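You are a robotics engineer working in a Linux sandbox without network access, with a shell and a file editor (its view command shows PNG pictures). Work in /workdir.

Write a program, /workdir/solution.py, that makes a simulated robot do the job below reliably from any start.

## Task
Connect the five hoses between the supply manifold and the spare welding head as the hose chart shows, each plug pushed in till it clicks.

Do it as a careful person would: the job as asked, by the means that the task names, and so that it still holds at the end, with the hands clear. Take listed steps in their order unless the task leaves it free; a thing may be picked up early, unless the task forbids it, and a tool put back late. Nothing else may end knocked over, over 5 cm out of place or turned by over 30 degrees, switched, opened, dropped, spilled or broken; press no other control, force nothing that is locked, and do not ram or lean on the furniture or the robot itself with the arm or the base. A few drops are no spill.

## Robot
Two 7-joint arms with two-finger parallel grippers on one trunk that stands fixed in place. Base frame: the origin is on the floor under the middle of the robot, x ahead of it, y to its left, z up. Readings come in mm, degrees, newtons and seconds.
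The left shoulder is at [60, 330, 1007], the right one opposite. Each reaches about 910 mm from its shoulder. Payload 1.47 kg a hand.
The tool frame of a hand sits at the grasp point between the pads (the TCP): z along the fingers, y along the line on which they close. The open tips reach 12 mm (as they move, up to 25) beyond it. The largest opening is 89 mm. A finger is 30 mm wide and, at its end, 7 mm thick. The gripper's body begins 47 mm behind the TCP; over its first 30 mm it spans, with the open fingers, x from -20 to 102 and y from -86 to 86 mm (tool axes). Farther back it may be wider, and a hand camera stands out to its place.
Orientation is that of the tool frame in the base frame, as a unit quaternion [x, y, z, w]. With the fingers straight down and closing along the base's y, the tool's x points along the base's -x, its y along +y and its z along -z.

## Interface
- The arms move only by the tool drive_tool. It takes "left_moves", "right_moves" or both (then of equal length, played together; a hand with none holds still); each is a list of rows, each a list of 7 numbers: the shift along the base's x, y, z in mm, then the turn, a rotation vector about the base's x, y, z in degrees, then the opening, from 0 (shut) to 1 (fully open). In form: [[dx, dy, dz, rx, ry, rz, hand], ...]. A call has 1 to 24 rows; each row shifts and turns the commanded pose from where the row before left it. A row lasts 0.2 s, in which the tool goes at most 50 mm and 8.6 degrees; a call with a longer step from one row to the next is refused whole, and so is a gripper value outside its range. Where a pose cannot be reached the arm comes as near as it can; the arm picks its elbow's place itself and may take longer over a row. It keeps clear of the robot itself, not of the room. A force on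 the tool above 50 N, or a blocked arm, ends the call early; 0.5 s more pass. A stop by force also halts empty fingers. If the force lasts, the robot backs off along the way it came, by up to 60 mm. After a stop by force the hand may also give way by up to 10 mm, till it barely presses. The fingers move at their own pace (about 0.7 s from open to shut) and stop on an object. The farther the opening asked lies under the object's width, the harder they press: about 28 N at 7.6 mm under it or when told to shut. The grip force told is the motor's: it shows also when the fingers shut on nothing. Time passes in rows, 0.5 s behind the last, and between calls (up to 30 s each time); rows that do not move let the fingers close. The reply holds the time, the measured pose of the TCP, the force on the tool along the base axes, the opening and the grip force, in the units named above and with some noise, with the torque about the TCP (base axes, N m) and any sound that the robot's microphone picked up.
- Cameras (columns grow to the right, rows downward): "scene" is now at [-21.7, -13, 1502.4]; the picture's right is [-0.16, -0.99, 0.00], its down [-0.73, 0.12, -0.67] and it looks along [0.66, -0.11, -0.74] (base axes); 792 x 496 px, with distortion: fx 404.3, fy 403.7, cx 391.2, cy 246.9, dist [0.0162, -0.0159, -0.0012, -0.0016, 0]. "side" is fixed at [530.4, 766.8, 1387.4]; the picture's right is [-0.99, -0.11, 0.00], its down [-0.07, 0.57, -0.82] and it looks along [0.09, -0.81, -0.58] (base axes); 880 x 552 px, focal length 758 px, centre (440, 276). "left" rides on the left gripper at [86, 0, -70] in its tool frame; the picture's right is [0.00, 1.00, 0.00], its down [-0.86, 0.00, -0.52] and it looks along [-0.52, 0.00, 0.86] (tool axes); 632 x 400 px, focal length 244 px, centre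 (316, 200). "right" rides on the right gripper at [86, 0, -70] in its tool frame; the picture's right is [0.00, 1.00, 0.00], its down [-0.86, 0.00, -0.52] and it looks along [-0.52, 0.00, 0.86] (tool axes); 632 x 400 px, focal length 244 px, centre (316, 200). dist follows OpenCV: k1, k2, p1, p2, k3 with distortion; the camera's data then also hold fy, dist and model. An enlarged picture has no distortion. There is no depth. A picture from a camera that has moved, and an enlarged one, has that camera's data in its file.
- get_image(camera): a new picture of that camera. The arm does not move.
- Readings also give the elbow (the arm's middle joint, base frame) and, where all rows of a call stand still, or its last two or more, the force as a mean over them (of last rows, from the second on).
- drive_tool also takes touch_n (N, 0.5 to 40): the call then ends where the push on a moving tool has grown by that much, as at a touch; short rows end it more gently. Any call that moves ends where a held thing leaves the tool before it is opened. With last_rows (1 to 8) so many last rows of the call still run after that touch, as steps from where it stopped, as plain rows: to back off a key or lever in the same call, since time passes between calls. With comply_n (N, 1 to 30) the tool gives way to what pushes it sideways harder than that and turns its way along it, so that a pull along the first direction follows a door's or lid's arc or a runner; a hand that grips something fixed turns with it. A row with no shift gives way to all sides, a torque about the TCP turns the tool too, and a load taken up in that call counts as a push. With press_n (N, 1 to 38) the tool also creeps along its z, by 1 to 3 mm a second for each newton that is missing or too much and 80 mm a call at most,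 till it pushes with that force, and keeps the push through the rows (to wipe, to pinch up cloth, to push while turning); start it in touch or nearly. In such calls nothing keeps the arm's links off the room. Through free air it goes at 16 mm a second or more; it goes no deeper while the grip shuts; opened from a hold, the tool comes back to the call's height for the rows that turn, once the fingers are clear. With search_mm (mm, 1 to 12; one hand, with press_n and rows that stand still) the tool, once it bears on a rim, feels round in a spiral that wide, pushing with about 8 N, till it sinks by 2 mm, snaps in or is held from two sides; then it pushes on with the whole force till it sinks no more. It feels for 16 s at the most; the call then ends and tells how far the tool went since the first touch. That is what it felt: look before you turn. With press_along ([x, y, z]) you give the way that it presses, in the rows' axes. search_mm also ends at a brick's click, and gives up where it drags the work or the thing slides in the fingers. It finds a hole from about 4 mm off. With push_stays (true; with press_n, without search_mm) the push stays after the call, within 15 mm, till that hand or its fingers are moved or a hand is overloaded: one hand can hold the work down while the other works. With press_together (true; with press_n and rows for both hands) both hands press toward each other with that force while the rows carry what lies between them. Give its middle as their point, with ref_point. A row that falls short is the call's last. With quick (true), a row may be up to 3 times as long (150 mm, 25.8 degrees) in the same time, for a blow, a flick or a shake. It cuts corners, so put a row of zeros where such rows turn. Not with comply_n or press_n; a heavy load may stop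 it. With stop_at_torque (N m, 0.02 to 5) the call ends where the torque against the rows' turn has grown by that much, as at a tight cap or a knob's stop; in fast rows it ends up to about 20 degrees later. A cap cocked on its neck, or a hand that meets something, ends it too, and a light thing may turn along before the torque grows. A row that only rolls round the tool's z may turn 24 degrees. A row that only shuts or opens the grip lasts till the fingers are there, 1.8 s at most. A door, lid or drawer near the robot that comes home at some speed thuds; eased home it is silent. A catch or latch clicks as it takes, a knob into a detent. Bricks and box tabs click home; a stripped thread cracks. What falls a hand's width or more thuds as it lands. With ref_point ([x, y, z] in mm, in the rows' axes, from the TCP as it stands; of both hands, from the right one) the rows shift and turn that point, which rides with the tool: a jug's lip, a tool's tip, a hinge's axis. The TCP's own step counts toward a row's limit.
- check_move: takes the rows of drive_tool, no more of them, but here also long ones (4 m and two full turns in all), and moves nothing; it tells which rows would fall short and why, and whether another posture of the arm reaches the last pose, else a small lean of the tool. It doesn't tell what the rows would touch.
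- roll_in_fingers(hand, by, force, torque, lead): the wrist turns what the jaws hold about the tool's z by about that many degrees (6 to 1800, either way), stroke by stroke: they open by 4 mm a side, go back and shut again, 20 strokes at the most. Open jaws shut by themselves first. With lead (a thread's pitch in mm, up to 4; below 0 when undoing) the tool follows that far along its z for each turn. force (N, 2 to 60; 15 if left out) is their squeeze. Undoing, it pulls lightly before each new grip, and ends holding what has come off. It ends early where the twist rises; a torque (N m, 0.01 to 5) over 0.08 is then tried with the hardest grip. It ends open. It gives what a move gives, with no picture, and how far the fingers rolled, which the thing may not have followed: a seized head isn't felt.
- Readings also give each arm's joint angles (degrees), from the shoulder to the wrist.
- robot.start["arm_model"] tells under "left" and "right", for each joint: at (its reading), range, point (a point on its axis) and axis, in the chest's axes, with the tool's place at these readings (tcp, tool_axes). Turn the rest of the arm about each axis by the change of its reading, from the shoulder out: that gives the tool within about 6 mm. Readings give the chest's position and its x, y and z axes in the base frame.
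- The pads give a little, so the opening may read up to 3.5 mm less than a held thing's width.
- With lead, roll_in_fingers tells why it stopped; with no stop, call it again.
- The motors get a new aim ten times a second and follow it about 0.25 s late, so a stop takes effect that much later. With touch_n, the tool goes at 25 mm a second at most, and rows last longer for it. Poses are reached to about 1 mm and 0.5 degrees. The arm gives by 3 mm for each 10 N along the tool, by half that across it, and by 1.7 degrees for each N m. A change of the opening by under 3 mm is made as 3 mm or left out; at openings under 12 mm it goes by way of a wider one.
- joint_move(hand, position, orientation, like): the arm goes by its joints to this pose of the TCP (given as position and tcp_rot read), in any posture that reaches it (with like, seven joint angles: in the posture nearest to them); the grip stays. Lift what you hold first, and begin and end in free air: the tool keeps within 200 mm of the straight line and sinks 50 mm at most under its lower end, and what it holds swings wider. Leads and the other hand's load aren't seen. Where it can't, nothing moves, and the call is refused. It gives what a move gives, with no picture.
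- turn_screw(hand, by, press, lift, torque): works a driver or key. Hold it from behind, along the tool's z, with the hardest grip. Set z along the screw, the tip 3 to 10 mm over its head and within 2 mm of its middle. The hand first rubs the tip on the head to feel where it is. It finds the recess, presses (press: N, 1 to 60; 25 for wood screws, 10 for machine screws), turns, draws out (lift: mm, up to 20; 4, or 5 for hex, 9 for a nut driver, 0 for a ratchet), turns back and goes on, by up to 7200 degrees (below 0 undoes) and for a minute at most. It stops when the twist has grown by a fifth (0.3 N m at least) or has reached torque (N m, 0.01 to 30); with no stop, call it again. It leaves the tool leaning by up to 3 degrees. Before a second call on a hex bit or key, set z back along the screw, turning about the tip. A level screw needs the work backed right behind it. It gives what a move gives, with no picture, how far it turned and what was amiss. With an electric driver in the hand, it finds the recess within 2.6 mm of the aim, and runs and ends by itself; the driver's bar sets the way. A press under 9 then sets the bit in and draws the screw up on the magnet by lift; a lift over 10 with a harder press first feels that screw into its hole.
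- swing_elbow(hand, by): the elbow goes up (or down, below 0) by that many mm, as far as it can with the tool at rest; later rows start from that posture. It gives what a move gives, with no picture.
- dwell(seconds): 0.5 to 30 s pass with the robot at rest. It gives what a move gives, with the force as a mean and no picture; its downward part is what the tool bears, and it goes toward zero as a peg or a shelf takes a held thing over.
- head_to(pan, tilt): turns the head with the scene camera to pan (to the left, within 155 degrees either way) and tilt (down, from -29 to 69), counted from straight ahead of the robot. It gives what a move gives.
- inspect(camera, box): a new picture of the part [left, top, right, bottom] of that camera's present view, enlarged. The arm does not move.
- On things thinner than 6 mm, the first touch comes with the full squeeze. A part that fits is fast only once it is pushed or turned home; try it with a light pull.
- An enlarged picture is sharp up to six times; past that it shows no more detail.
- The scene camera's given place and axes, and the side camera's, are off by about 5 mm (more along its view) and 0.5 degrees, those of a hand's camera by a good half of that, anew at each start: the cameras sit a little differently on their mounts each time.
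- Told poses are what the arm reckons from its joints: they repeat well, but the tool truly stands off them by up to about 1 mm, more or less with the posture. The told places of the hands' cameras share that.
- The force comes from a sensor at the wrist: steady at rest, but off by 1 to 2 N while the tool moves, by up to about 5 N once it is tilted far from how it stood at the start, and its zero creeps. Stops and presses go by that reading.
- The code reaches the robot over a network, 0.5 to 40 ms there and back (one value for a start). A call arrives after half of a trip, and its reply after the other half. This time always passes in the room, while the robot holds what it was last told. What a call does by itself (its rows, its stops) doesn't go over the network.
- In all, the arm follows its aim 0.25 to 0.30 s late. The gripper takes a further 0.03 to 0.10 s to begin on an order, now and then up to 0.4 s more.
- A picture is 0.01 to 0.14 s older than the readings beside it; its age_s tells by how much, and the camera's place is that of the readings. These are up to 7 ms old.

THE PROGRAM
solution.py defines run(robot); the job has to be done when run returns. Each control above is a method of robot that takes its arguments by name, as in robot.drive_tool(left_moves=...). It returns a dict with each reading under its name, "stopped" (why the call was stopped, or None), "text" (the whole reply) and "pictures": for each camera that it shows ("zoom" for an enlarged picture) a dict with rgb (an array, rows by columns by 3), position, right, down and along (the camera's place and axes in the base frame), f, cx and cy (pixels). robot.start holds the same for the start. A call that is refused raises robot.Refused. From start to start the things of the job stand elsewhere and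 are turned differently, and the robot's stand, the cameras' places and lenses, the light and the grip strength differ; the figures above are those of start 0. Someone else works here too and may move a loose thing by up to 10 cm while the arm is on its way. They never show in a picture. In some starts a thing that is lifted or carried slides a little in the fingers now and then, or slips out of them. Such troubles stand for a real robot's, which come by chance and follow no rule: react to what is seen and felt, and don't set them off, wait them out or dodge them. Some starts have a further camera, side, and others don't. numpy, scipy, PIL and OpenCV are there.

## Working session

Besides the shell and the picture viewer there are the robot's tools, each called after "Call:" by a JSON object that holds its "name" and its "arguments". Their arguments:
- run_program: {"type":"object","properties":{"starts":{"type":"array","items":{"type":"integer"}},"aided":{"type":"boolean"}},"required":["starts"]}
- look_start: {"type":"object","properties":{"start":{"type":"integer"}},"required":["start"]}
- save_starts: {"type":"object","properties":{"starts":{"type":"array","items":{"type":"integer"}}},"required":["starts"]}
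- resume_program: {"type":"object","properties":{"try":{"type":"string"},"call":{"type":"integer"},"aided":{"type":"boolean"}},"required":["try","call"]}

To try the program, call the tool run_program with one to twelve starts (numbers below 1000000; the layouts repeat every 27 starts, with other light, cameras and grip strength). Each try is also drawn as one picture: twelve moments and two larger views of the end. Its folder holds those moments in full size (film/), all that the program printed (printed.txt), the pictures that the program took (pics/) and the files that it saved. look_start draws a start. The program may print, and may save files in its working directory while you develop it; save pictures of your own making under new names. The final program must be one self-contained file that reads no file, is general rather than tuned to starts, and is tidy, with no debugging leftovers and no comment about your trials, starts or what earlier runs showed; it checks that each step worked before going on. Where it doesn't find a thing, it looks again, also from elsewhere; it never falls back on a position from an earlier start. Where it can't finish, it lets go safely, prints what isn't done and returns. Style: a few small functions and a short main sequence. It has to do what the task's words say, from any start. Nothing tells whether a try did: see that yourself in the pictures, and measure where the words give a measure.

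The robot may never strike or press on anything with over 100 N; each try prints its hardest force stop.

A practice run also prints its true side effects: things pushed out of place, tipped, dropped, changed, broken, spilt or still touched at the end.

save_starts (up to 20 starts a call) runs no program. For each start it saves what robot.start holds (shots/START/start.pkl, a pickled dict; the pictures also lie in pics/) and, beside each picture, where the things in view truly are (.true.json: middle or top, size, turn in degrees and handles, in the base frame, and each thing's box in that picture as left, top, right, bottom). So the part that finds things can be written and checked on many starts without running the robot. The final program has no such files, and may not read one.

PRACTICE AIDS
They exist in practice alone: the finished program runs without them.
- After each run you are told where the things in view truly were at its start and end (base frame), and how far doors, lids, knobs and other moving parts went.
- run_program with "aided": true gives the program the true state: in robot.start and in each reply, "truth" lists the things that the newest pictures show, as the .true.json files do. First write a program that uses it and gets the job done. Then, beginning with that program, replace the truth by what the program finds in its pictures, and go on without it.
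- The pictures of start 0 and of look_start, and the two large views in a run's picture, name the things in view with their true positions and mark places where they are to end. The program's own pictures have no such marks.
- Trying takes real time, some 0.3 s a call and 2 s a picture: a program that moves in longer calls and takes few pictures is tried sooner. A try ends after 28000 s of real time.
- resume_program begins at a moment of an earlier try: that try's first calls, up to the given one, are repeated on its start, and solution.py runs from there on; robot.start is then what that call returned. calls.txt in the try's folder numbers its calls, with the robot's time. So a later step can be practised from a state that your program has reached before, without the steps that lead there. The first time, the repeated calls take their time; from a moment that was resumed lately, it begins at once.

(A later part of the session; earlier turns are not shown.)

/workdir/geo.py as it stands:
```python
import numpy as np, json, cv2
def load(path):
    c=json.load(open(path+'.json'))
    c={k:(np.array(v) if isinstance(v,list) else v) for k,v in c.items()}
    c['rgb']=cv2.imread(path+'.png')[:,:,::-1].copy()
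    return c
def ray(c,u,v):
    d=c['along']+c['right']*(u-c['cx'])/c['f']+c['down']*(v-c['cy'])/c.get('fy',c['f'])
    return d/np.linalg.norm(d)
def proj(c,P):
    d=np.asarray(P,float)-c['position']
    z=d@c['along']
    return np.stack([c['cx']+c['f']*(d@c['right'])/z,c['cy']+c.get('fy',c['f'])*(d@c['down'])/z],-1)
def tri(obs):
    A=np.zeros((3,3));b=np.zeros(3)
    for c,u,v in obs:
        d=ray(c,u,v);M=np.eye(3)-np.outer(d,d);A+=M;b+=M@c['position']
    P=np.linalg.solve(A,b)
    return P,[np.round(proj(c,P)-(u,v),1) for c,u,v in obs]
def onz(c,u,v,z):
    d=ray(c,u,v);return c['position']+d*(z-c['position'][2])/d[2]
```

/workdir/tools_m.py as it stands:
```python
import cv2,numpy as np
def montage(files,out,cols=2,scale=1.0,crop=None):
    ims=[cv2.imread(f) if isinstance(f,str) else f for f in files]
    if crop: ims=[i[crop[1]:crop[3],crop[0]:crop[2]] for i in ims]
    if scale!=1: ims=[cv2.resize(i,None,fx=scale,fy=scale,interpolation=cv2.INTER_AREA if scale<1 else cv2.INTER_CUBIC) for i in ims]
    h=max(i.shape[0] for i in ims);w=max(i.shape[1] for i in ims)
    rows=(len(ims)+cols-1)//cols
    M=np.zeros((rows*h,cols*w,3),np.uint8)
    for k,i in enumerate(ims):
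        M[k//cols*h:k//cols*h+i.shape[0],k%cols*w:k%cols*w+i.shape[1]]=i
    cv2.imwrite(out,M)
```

View /workdir/tmp/a.png

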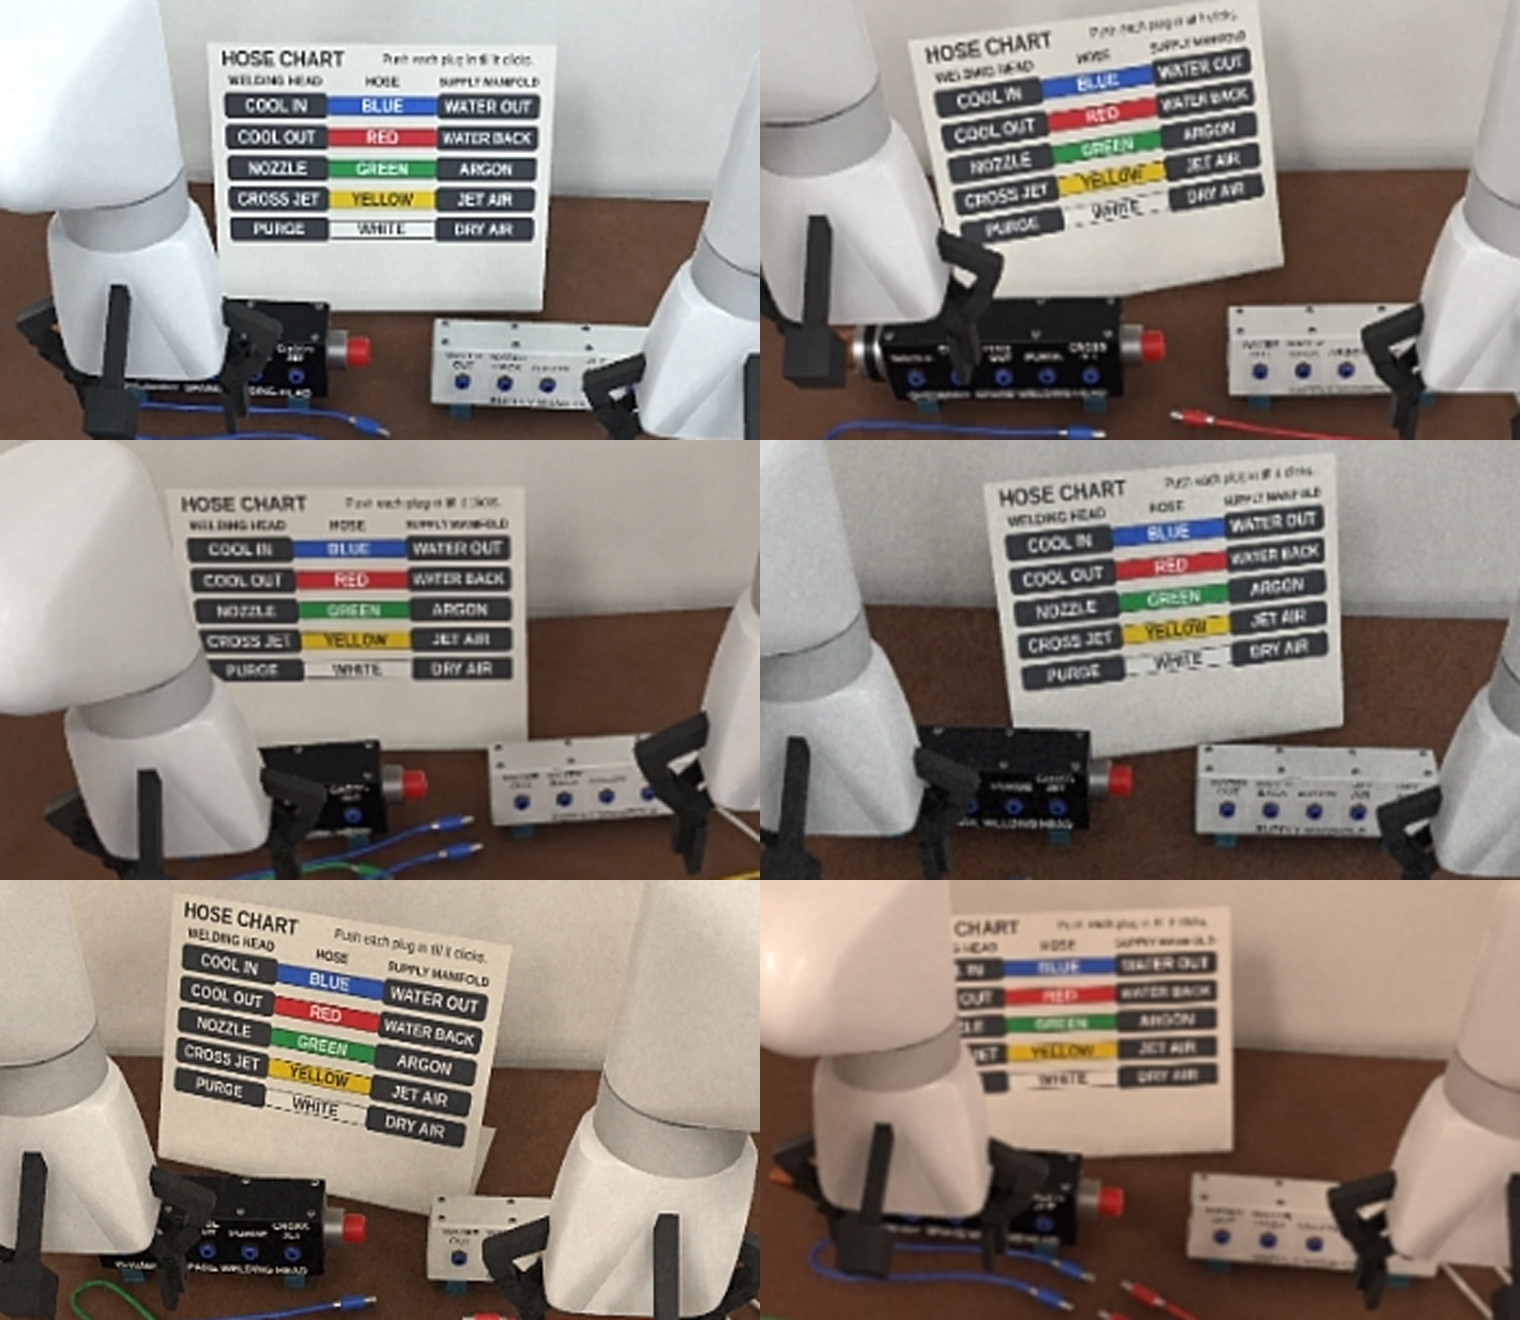

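View /workdir/tmp/b.png

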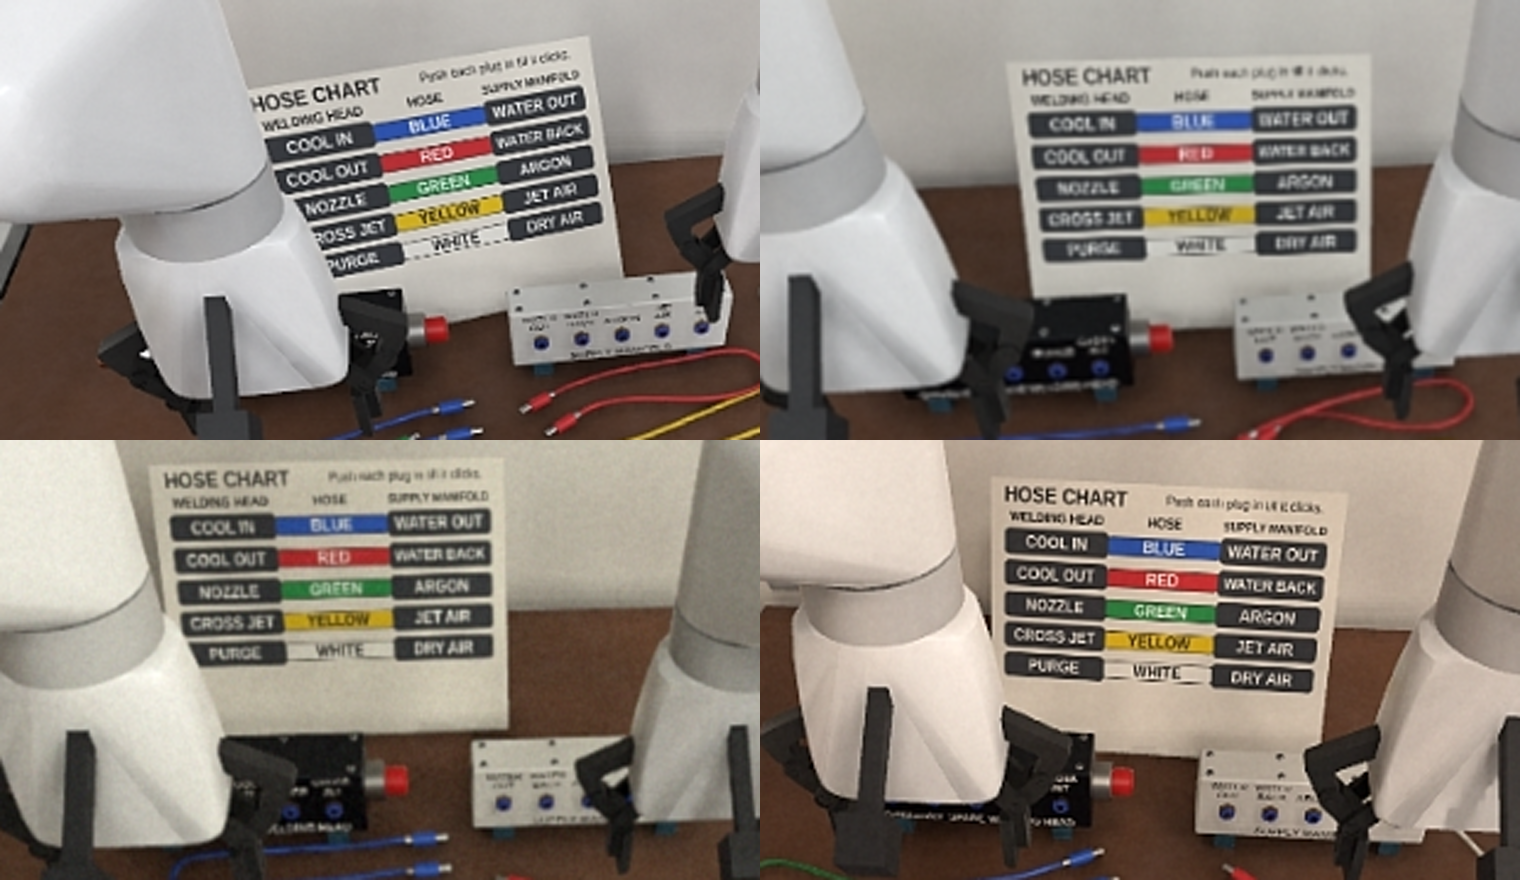

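```bash
cd /workdir && ls runs/011_start0/pics runs/011_start0; python3 -c "
from tools_m import *
montage(['runs/012_start2/pics/012_left.png','runs/012_start2/pics/013_zoom.png','runs/012_start8/pics/020_right.png','runs/012_start8/pics/021_zoom.png','runs/012_start2/pics/016_left.png','runs/012_start8/pics/023_right.png'],'tmp/a.png',2,1.0)"
```

```text
runs/011_start0:
calls.txt
film
film.png
pics
printed.txt
solution.py

runs/011_start0/pics:
000_left.json
000_left.png
000_right.json
000_right.png
000_scene.json
000_scene.png
000_side.json
000_side.png
008_scene.json
008_scene.png
017_side.json
017_side.png
018_right.json
018_right.png
021_left.json
021_left.png
023_left.json
023_left.png
024_side.json
024_side.png
026_left.json
026_left.png
027_side.json
027_side.png
028_scene.json
028_scene.png
029_right.json
029_right.png
033_zoom.json
033_zoom.png
034_right.json
034_right.png
035_side.json
035_side.png
```

View /workdir/tmp/a.png

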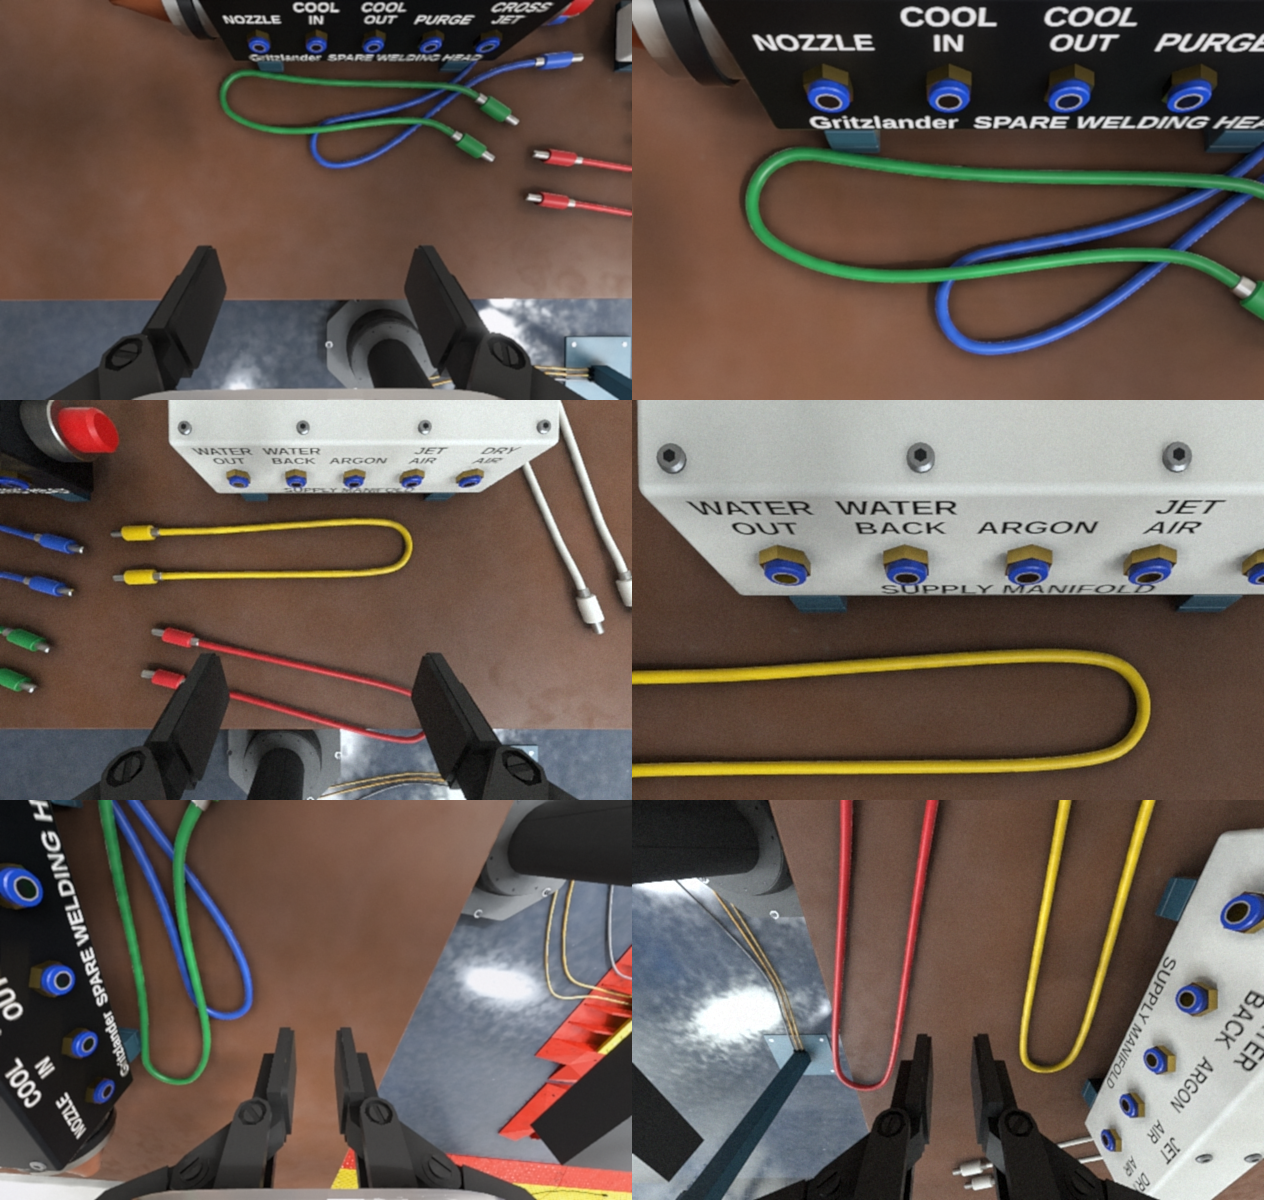

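```bash
cd /workdir && python3 -c "
from tools_m import *
p='runs/011_start0/pics/'
import cv2
ims=[cv2.resize(cv2.imread(p+n+'.png'),(632,400)) for n in ['017_side','018_right','021_left','023_left','026_left','027_side','033_zoom','028_scene']]
montage(ims,'tmp/a.png',2,1.0)"; sed -n '/^def run/,$p' runs/011_start0/solution.py
```

```text
def run(robot):
    b=B(robot)
    b.move('left',[360,400,1000],rv=[0,0,90]);b.move('left',[340,480,1000],tool(0,0))
    b.move('right',[360,-400,1000],rv=[0,0,-90]);b.move('right',[340,-480,1000],tool(0,0))
    q(b,'left');q(b,'right')
    robot.head_to(pan=0,tilt=50)
    b.pic('scene')
    az=96.5
    a=np.array([np.cos(np.radians(az)),np.sin(np.radians(az)),0])
    R=tool(az,0)
    c=np.array([525,23,747.])
    p=c-a*(29+70)+[0,0,19]
    b.move('right',p+[0,0,90],R,g=22/89)
    b.move('right',p,R,step=15)
    b.grip('right',0)
    b.move('right',p+[0,0,120],step=20)
    b.move('right',[520,-20,920],tool(0,0),step=20);q(b,'right')
    b.move('right',[520,-20,920],RY(-10)*tool(0,0,70),step=20);q(b,'right')
    T=tr(b,'yellow hose plug','side');b.pic('right')
    c=np.array(max(T,key=lambda t:t[0][2])[0])
    R=tool(0,30,-25)
    p=c-R.apply([5,0,10])
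    b.move('left',p-R.apply([0,0,90])+[0,80,0],R,g=40/89);q(b,'left')
    b.pic('left')
    b.move('left',p-R.apply([0,0,50]),R,step=20);q(b,'left')
    b.pic('left');b.pic('side')
    b.move('left',p,R,step=10);q(b,'left')
    b.pic('left');b.pic('side');b.pic('scene');b.pic('right')
    b.grip('left',0)
    b.grip('right',40/89)
    b.move('right',b.pose('right')[0]-b.pose('right')[1].apply([0,0,100]),step=20)
    b.zoom('left',[236,150,396,280]);b.pic('right')
    tr(b,'yellow hose plug','side')
```

View /workdir/tmp/a.png

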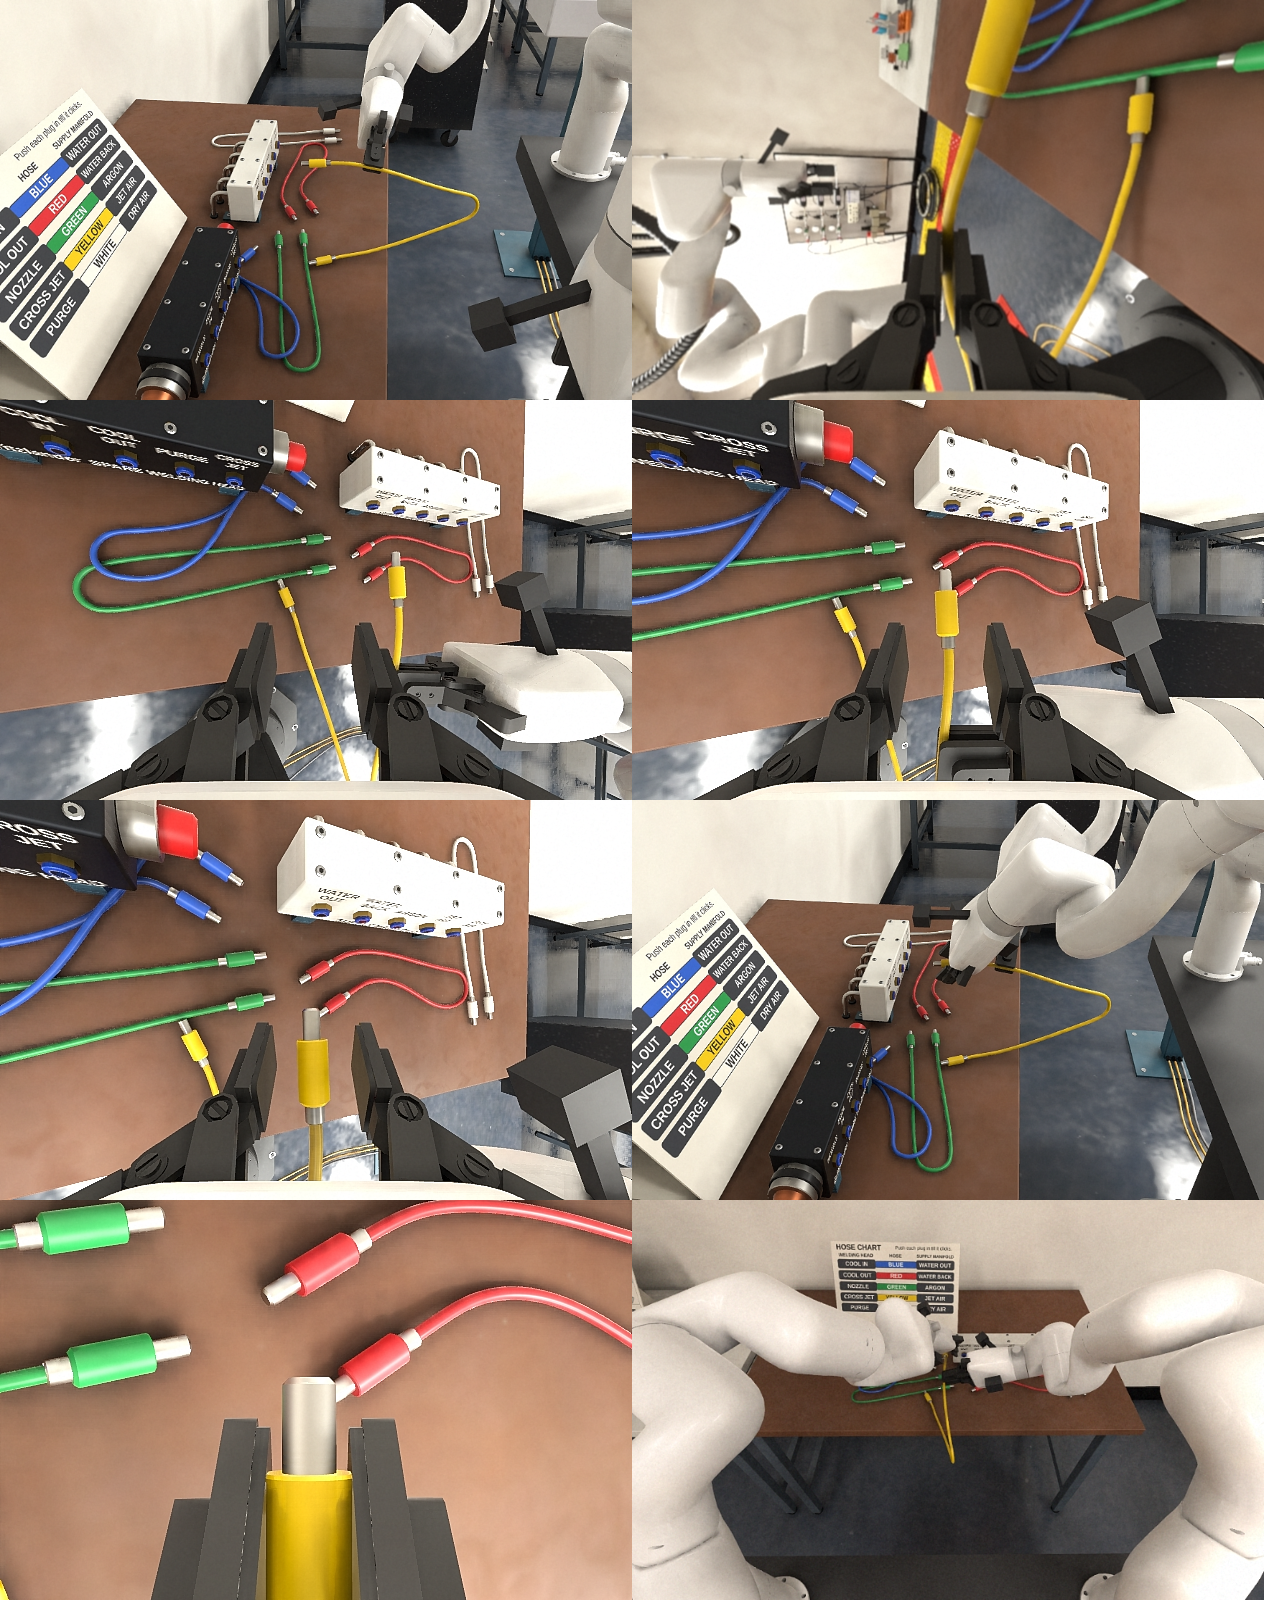

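```bash
cd /workdir && cat > tmp/f.py <<'E'
import sys;sys.path.insert(0,'/workdir')
from geo import *
from tools_m import *
outs=[]
for s in [2,3,4,7,8,14,17,19]:
  for n in ['012_left','020_right']:
    c=load(f'runs/012_start{s}/pics/{n}')
    outs.append(cv2.resize(c['rgb'][225:305,170:470,::-1],None,fx=2.6,fy=2.6,interpolation=cv2.INTER_CUBIC))
    if s==2: print({k:v for k,v in c.items() if k!='rgb'})
montage(outs[:10],'tmp/a.png',cols=2)
for s in [2,3,4,7,8,14,17,19]:
  line=[]
  for n in ['008_scene','009_zoom','010_zoom','012_left','013_zoom','016_left','020_right','021_zoom','023_right','026_right']:
    c=load(f'runs/012_start{s}/pics/{n}')
    X,Y=np.meshgrid(np.arange(500,700,4.),np.arange(-500,500,4.))
    P=np.stack([X,Y,X*0+740],-1).reshape(-1,3)
    ok=(P-c['position'])@c['along']>10
    p=proj(c,P[ok]).astype(int);H,W=c['rgb'].shape[:2]
    p=p[(p[:,0]>=0)&(p[:,0]<W)&(p[:,1]>=0)&(p[:,1]<H)]
    m=np.median(c['rgb'][p[:,1],p[:,0]],0)
    line.append('%3d %.2f %.2f'%(m[0],m[0]/m[1],m[2]/m[1]))
  print(s,c['f'],' | '.join(line))
E
python3 tmp/f.py
```

```text
{'position': array([ 600.1,  269.3, 1003.9]), 'right': array([ 5.0e-04, -1.0e+00, -1.3e-03]), 'down': array([-9.998e-01, -5.000e-04,  1.940e-02]), 'along': array([-0.0194,  0.0012, -0.9998]), 'f': 244.2, 'cx': 316.0, 'cy': 200.0, 'age_s': 0.025}
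{'position': array([ 630.3, -130.6, 1003.3]), 'right': array([-0.0011, -1.    , -0.0037]), 'down': array([-0.9998,  0.001 ,  0.0208]), 'along': array([-0.0208,  0.0036, -0.9998]), 'f': 244.2, 'cx': 316.0, 'cy': 200.0, 'age_s': 0.037}
2 244.2  66 1.38 0.77 |  97 1.35 0.81 |  94 1.38 0.78 | 108 1.37 0.80 | 109 1.35 0.81 | 117 1.38 0.81 | 114 1.43 0.78 | 100 1.41 0.75 | 100 1.39 0.78 | 113 1.41 0.75
3 244.2  88 1.49 0.73 | 101 1.44 0.73 | 108 1.50 0.74 | 142 1.35 0.78 | 153 1.44 0.78 | 164 1.34 0.78 | 145 1.45 0.77 |  95 1.53 0.76 | 134 1.51 0.76 | 133 1.46 0.76
4 244.2  85 1.35 0.79 | 103 1.30 0.80 | 104 1.33 0.81 | 144 1.40 0.78 | 147 1.41 0.76 | 168 1.40 0.76 |  97 1.31 0.74 |  91 1.36 0.75 |  93 1.35 0.75 |  96 1.35 0.73
7 244.2  80 1.43 0.79 |  91 1.40 0.80 | 102 1.44 0.79 | 120 1.32 0.84 | 142 1.28 0.83 | 134 1.25 0.84 |  91 1.42 0.80 |  87 1.40 0.77 |  92 1.39 0.79 |  92 1.42 0.78
8 244.2  78 1.50 0.73 |  92 1.48 0.76 |  94 1.49 0.76 | 124 1.38 0.79 | 137 1.37 0.79 | 129 1.34 0.79 | 107 1.35 0.81 |  88 1.35 0.77 | 102 1.32 0.82 |  98 1.36 0.81
14 244.2  72 1.38 0.73 |  97 1.31 0.76 | 104 1.39 0.76 | 101 1.33 0.75 | 133 1.34 0.76 | 130 1.26 0.77 | 113 1.41 0.75 | 104 1.44 0.74 | 109 1.42 0.75 | 131 1.44 0.76
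17 244.2  86 1.43 0.78 |  89 1.41 0.78 | 101 1.44 0.79 | 123 1.23 0.89 | 119 1.12 0.86 | 129 1.19 0.88 | 113 1.33 0.84 |  80 1.38 0.83 | 113 1.33 0.81 | 120 1.36 0.82
19 244.2  81 1.45 0.75 |  91 1.40 0.75 |  98 1.44 0.75 | 110 1.39 0.80 | 130 1.40 0.78 | 123 1.37 0.79 | 137 1.40 0.79 | 100 1.45 0.74 | 146 1.35 0.80 | 101 1.42 0.76
```

View /workdir/tmp/a.png

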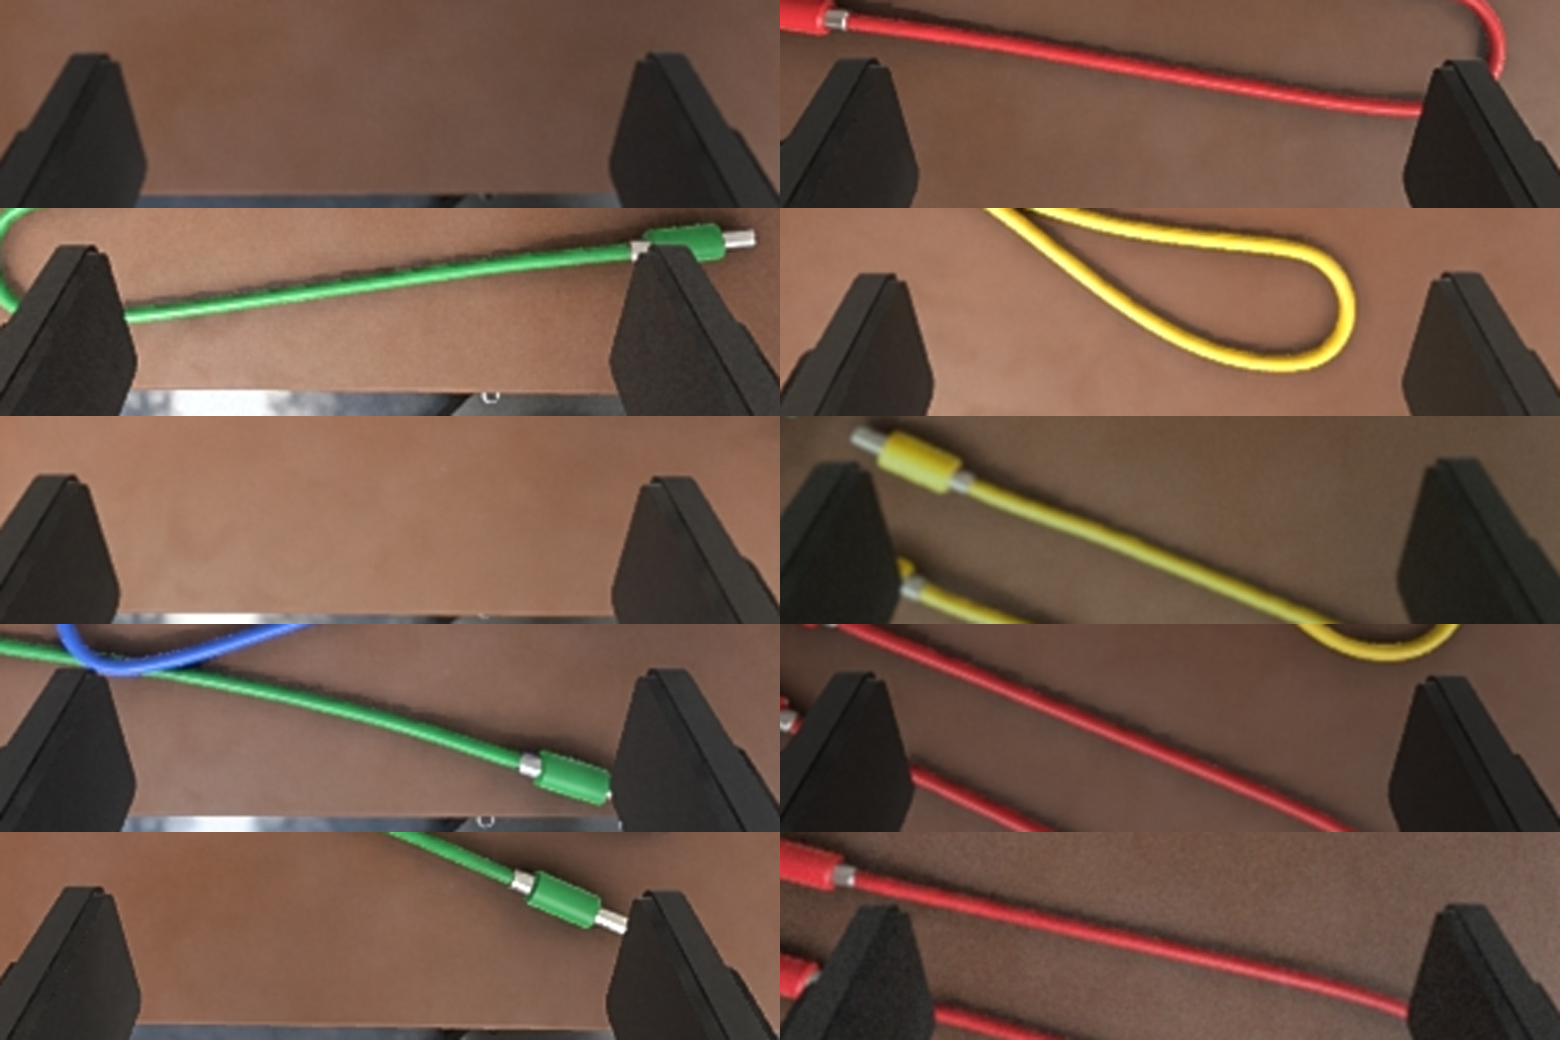

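```bash
cd /workdir && mkdir -p parts && cat > parts/10_base.py <<'E'
"""Connect the five hoses between the welding head and the supply manifold.

For every hose end, one hand picks the hose off the table just behind the plug and holds the plug up.
The other hand takes the plug by its sleeve, feels it into its port and pushes till it clicks.
Lengths are in mm and angles in degrees, in the base frame unless said otherwise.
"""
from collections import namedtuple

import cv2
import numpy as np
from scipy import ndimage
from scipy.optimize import least_squares
from scipy.spatial.transform import Rotation

# The left hand serves the welding head, the right hand the manifold. Ports are listed from left to right.
PORT_LABELS = {"left": ["NOZZLE", "COOL IN", "COOL OUT", "PURGE", "CROSS JET"],
               "right": ["WATER OUT", "WATER BACK", "ARGON", "JET AIR", "DRY AIR"]}
CHART = {"blue": {"left": "COOL IN", "right": "WATER OUT"},
         "red": {"left": "COOL OUT", "right": "WATER BACK"},
         "green": {"left": "NOZZLE", "right": "ARGON"},
         "yellow": {"left": "CROSS JET", "right": "JET AIR"},
         "white": {"left": "PURGE", "right": "DRY AIR"}}
SIDE = {"left": 1, "right": -1}
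OTHER = {"left": "right", "right": "left"}

TABLE_Z = 740
TABLE_BROWN = np.array([95.0, 68.0, 54.0])
PORT_Z = TABLE_Z + 58
PORT_PITCH = 47
X, Y, Z = np.eye(3)

Plug = namedtuple("Plug", "centre axis score")  # middle of the sleeve, direction of the tip


# ---------------------------------------------------------------- geometry

def unit(v):
    return v / np.linalg.norm(v, axis=-1, keepdims=True)


def turn(axis, degrees):
    return Rotation.from_rotvec(axis * degrees, degrees=True)


def heading(degrees):
    a = np.radians(degrees)
    return np.stack([np.cos(a), np.sin(a), 0 * a], -1)


def bearing(v):
    return np.degrees(np.arctan2(v[..., 1], v[..., 0]))


def grid(*ranges):
    return np.stack(np.meshgrid(*ranges, indexing="ij"), -1).astype(float)


def around(centre, axis, offsets, normal=Z):
    """Points at (along, across) offsets from each centre, in the plane of its axis square to the normal."""
    across = unit(np.cross(normal, axis))
    offsets = np.reshape(offsets, (-1, 2))
    return centre[..., None, :] + axis[..., None, :] * offsets[:, :1] + across[..., None, :] * offsets[:, 1:]


def tool(azimuth=0, tilt=0, roll=0):
    """Fingers down with the hand camera towards the azimuth; tilt swings the fingertips that way too."""
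    return turn(Z, azimuth) * turn(X, roll) * turn(Y, -tilt) * turn(X, 180)


# ---------------------------------------------------------------- pictures

def ramp(value, low, high):
    return np.clip((value - low) / (high - low), 0, 1)


def colour_layers(rgb):
    """How much each pixel of a balanced picture looks like each hose, like bare metal, and like any hose."""
    r, g, b = np.moveaxis(rgb, -1, 0)
    low, high = rgb.min(-1), rgb.max(-1)
    grey = ramp(b / (r + 10), 0.64, 0.78) * ramp(low / (high + 10), 0.55, 0.7)
    layers = {"blue": ramp((b - np.maximum(r, g)) / (b + 25), 0.1, 0.28),
              "green": ramp((g - np.maximum(r, b)) / (g + 25), 0.0, 0.18),
              "red": ramp((r - g - 1.5 * abs(g - b)) / (r + 25), 0.15, 0.36),
              "yellow": ramp((g - b - 1.5 * abs(r - g)) / (r + 25), 0.0, 0.22),
              "white": grey * ramp(low, 65, 100)}
    return {**layers, "any": np.maximum.reduce(list(layers.values())), "metal": grey * ramp(low, 35, 60)}


class Picture:
    """A picture whose layers are read at points in space."""

    def __init__(self, data, shift=0):
        self.origin = np.array(data["position"]) + shift
        self.axes = np.array([data["right"], data["down"], data["along"]])
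        self.f, self.middle = data["f"], np.array([data["cx"], data["cy"]]) - 0.5
        rgb = cv2.GaussianBlur(np.asarray(data["rgb"], np.float32), (0, 0), 0.7)
        self.layers = dict(zip("rgb", np.moveaxis(rgb, -1, 0)))
        table = grid(np.arange(480, 760, 5), np.arange(-520, 520, 5), [TABLE_Z])
        seen = np.stack([self.read(channel, table) for channel in "rgb"], -1).reshape(-1, 3)
        brown = seen[(seen[:, 0] > 1.25 * seen[:, 2] + 8) & (seen[:, 1] < 1.8 * seen[:, 2])]
        if len(brown) > 20:
            rgb *= TABLE_BROWN / np.median(brown, 0)
        self.layers.update(colour_layers(rgb), all=np.ones(rgb.shape[:2], np.float32))

    def pixel(self, points):
        local = (points - self.origin) @ self.axes.T
        return self.middle + self.f * local[..., :2] / np.maximum(local[..., 2:], 1e-3)

    def read(self, layer, points):
        columns, rows = np.moveaxis(self.pixel(points), -1, 0)
        return ndimage.map_coordinates(self.layers[layer], [rows, columns], order=1)
E
cat > tmp/off.py <<'E'
import sys;sys.path.insert(0,'/workdir')
import glob,json
from geo import load
from tools_m import montage
for f in sorted(glob.glob('/workdir/parts/[0-8]*.py')): exec(compile(open(f).read(),f,'exec'))
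PAL={'blue':(255,80,0),'green':(0,220,0),'red':(0,0,255),'yellow':(0,230,230),'white':(255,255,255)}
def paint(p):
    o=sum(p.layers[k][...,None]*np.array(v) for k,v in PAL.items())
    return np.clip(o,0,255).astype(np.uint8)
def truth(s):
    T=[]
    for f in glob.glob(f'/workdir/shots/{s}/pics/*.true.json'):
        for t in json.load(open(f))['things']:
            if t['name'].endswith('plug') and (t['name'].split()[0],t['centre']) not in T: T.append((t['name'].split()[0],t['centre']))
    return T
E
cat > tmp/f.py <<'E'
from off import *
outs=[]
for f in ['runs/012_start17/pics/012_left','runs/012_start4/pics/020_right','runs/012_start3/pics/026_right','runs/012_start19/pics/010_zoom']:
    c=load(f);p=Picture(c);outs+=[cv2.resize(c['rgb'][:,:,::-1],(632,400)),cv2.resize(paint(p),(632,400))]
montage(outs,'tmp/a.png',2)
E
python3 tmp/f.py
```

```text
(no output)
```

View /workdir/tmp/a.png

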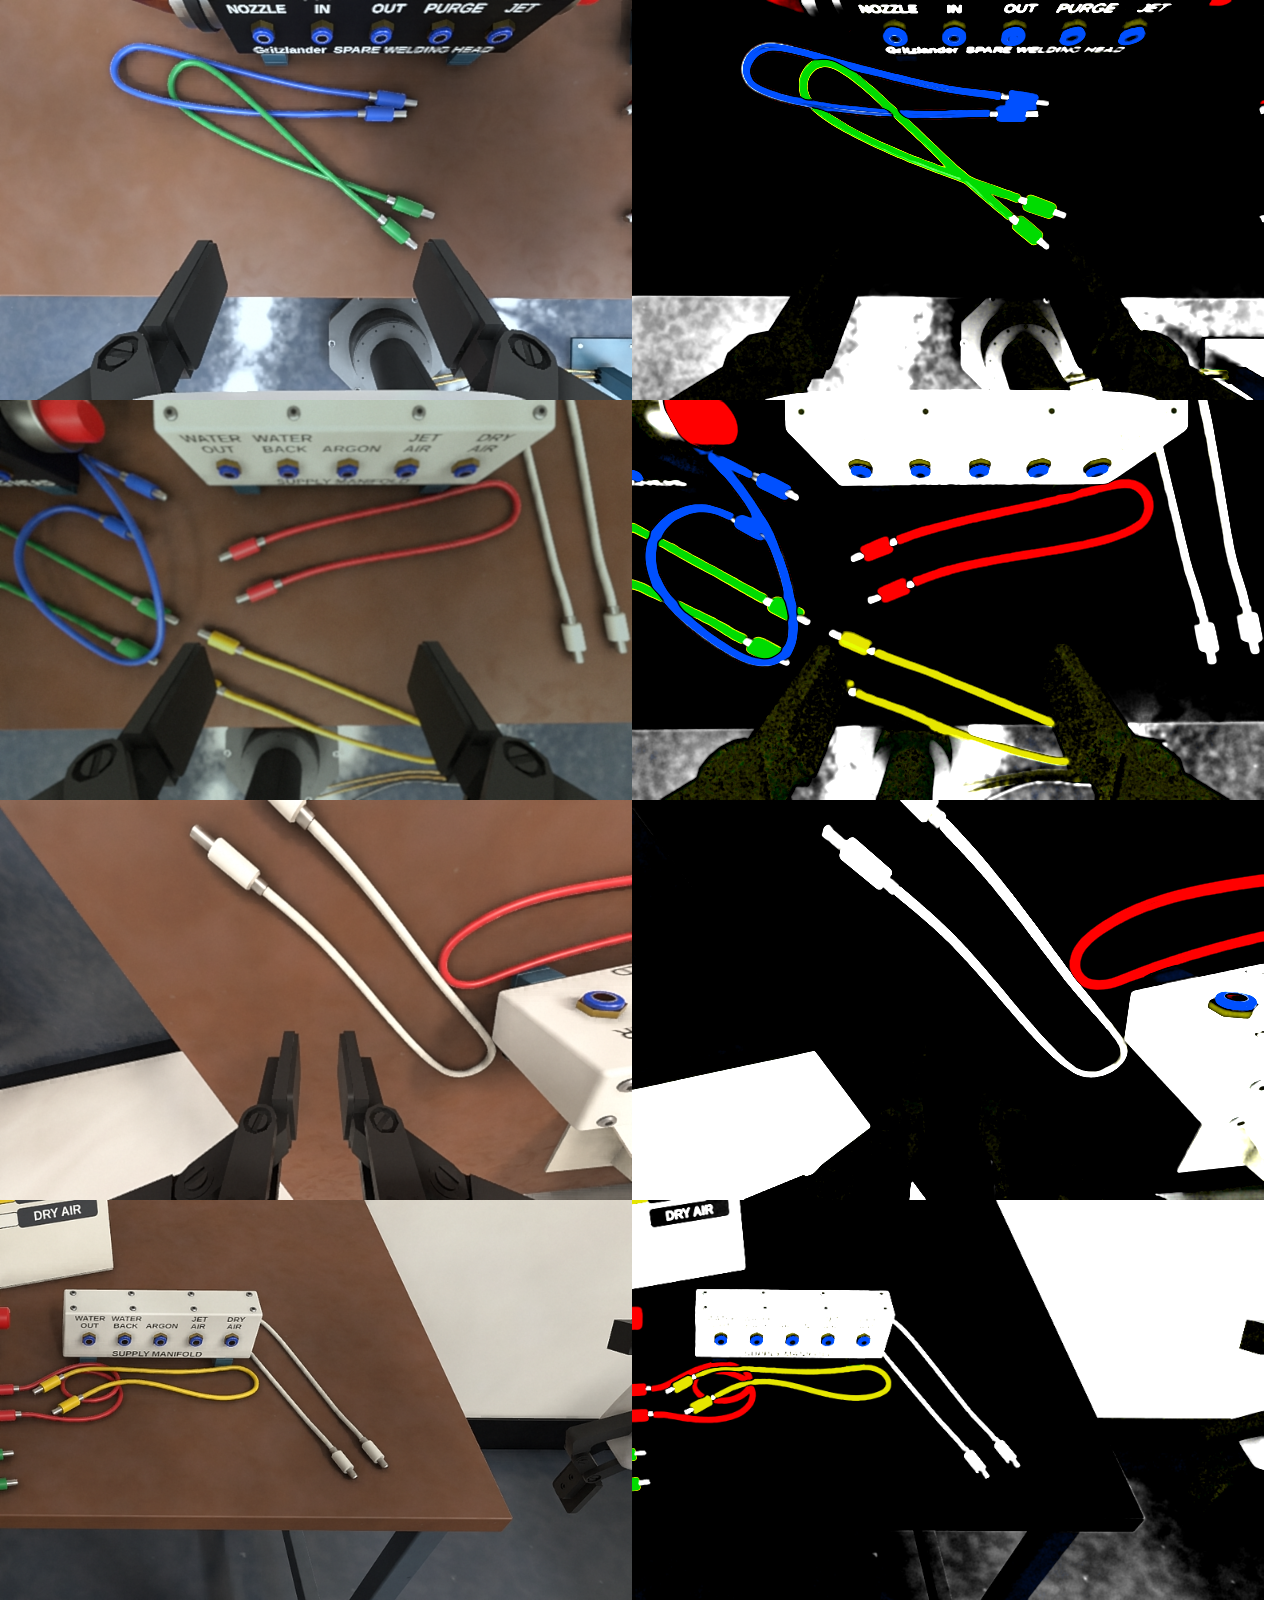

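```bash
cd /workdir && sed -i 's|(r + 25), 0.0, 0.22)|(r + 25), 0.06, 0.24)|' parts/10_base.py && cat > parts/20_ports.py <<'E'


def camera_error(picture, position, rotation, gap):
    """How far the hand camera sits from its told place (tool axes), from the outline of the open fingers."""
    inner, outer = gap / 2, gap / 2 + 7.5
    edges = [((15, y, 12), X) for y in np.linspace(inner + 2.5, outer - 1.5, 8)]
    edges += [((x, inner, 10.5), -Y) for x in np.linspace(-12, 12, 8)]
    edges += [((15, outer, z), Y) for z in np.linspace(-6, 9, 8)]
    points, outward = (np.concatenate([part, np.multiply(part, [1, -1, 1])]) for part in zip(*edges))
    best = np.zeros(3)
    for step in (1.0, 0.25):
        errors = best + grid(*[np.arange(-9, 10) * step] * 3).reshape(-1, 3)
        inside, outside = (position + rotation.apply(points + side * outward) - rotation.apply(errors)[:, None]
                           for side in (-0.7 * step, 0.7 * step))
        contrast = np.log((picture.read("r", outside) + 10) / (picture.read("r", inside) + 10))
        best = errors[np.argmax(np.tanh(2 * contrast).sum(1))]
    return best
E
cat > tmp/f.py <<'E'
from off import *
import time
E=[];outs=[]
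for s in [2,3,4,7,8,14,17,19]:
  for n in ['012_left','020_right']:
    c=load(f'runs/012_start{s}/pics/{n}');p=Picture(c)
    A=p.axes
    loc=np.array([[0,1,0],[-.8563,0,-.5164],[-.5164,0,.8563]])
    R=Rotation.from_matrix(A.T@loc)
    pos=p.origin-R.apply([86,0,-70])
    t=time.time();e=camera_error(p,pos,R,88.7);E.append(e)
    print(s,n,pos.round(1),e,round(time.time()-t,2))
    im=cv2.resize(c['rgb'][225:305,170:470,::-1],None,fx=2.6,fy=2.6,interpolation=cv2.INTER_CUBIC)
    for sg in (1,-1):
        poly=np.array([(-15,44.35,10.5),(15,44.35,10.5),(15,44.35,12),(15,51.85,12),(15,51.85,-6)])*[1,sg,1]
        q=(p.pixel(pos+R.apply(poly-e))+.5-[170,225])*2.6-.5
        cv2.polylines(im,[(q*16).astype(np.int32)],False,(0,255,255),1,cv2.LINE_AA,4)
    outs.append(im)
print(np.mean(E,0),np.std(E,0))
montage(outs[:8],'tmp/a.png',2)
E
python3 tmp/f.py; cat start0/pics/000_left.json
```

```text
2 012_left [560.6 269.4 900.3] [ 2.25  0.25 -0.75] 0.11
2 020_right [ 590.6 -130.2  899.7] [-0.75 -0.25  3.75] 0.09
3 012_left [560.9 270.3 901. ] [-2.    1.    0.25] 0.09
3 020_right [ 590.4 -130.8  900.2] [ 3.  -1.5  1.5] 0.09
4 012_left [560.6 269.2 901. ] [-1.5   2.5   5.25] 0.08
4 020_right [ 590.2 -129.4  900.3] [-4.25  1.75  4.5 ] 0.09
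7 012_left [559.6 270.6 900.5] [-1.    1.25  1.  ] 0.09
7 020_right [ 590.  -129.5  899.6] [-0.25  1.5   1.25] 0.09
8 012_left [561.3 270.7 900.8] [2.   1.25 0.  ] 0.09
8 020_right [ 590.5 -132.4  900.3] [ 3.5  -2.25  2.75] 0.09
14 012_left [561.8 269.5 899.8] [-2.75  3.75 -1.75] 0.09
14 020_right [ 590.6 -130.7  899. ] [-1.25 -1.25  2.  ] 0.09
17 012_left [560.8 269.6 900.8] [-2.5  -1.75  1.5 ] 0.09
17 020_right [ 589.2 -130.2  899.5] [ 1.5  -1.25 -2.  ] 0.09
19 012_left [560.8 270.2 900.7] [ 4.5  -2.25 -2.5 ] 0.09
19 020_right [ 589.3 -130.2  899.5] [-3.25  0.5   2.25] 0.09
[-0.171875  0.203125  1.1875  ] [2.55214179 1.73254408 2.1928506 ]
{"position": [325.1, 211.6, 1094.8], "right": [0.0015, 1.0, -0.0002], "down": [0.8555, -0.0012, 0.5178], "along": [0.5178, -0.001, -0.8555], "f": 244.2, "cx": 316.0, "cy": 200.0, "age_s": 0.024}
```

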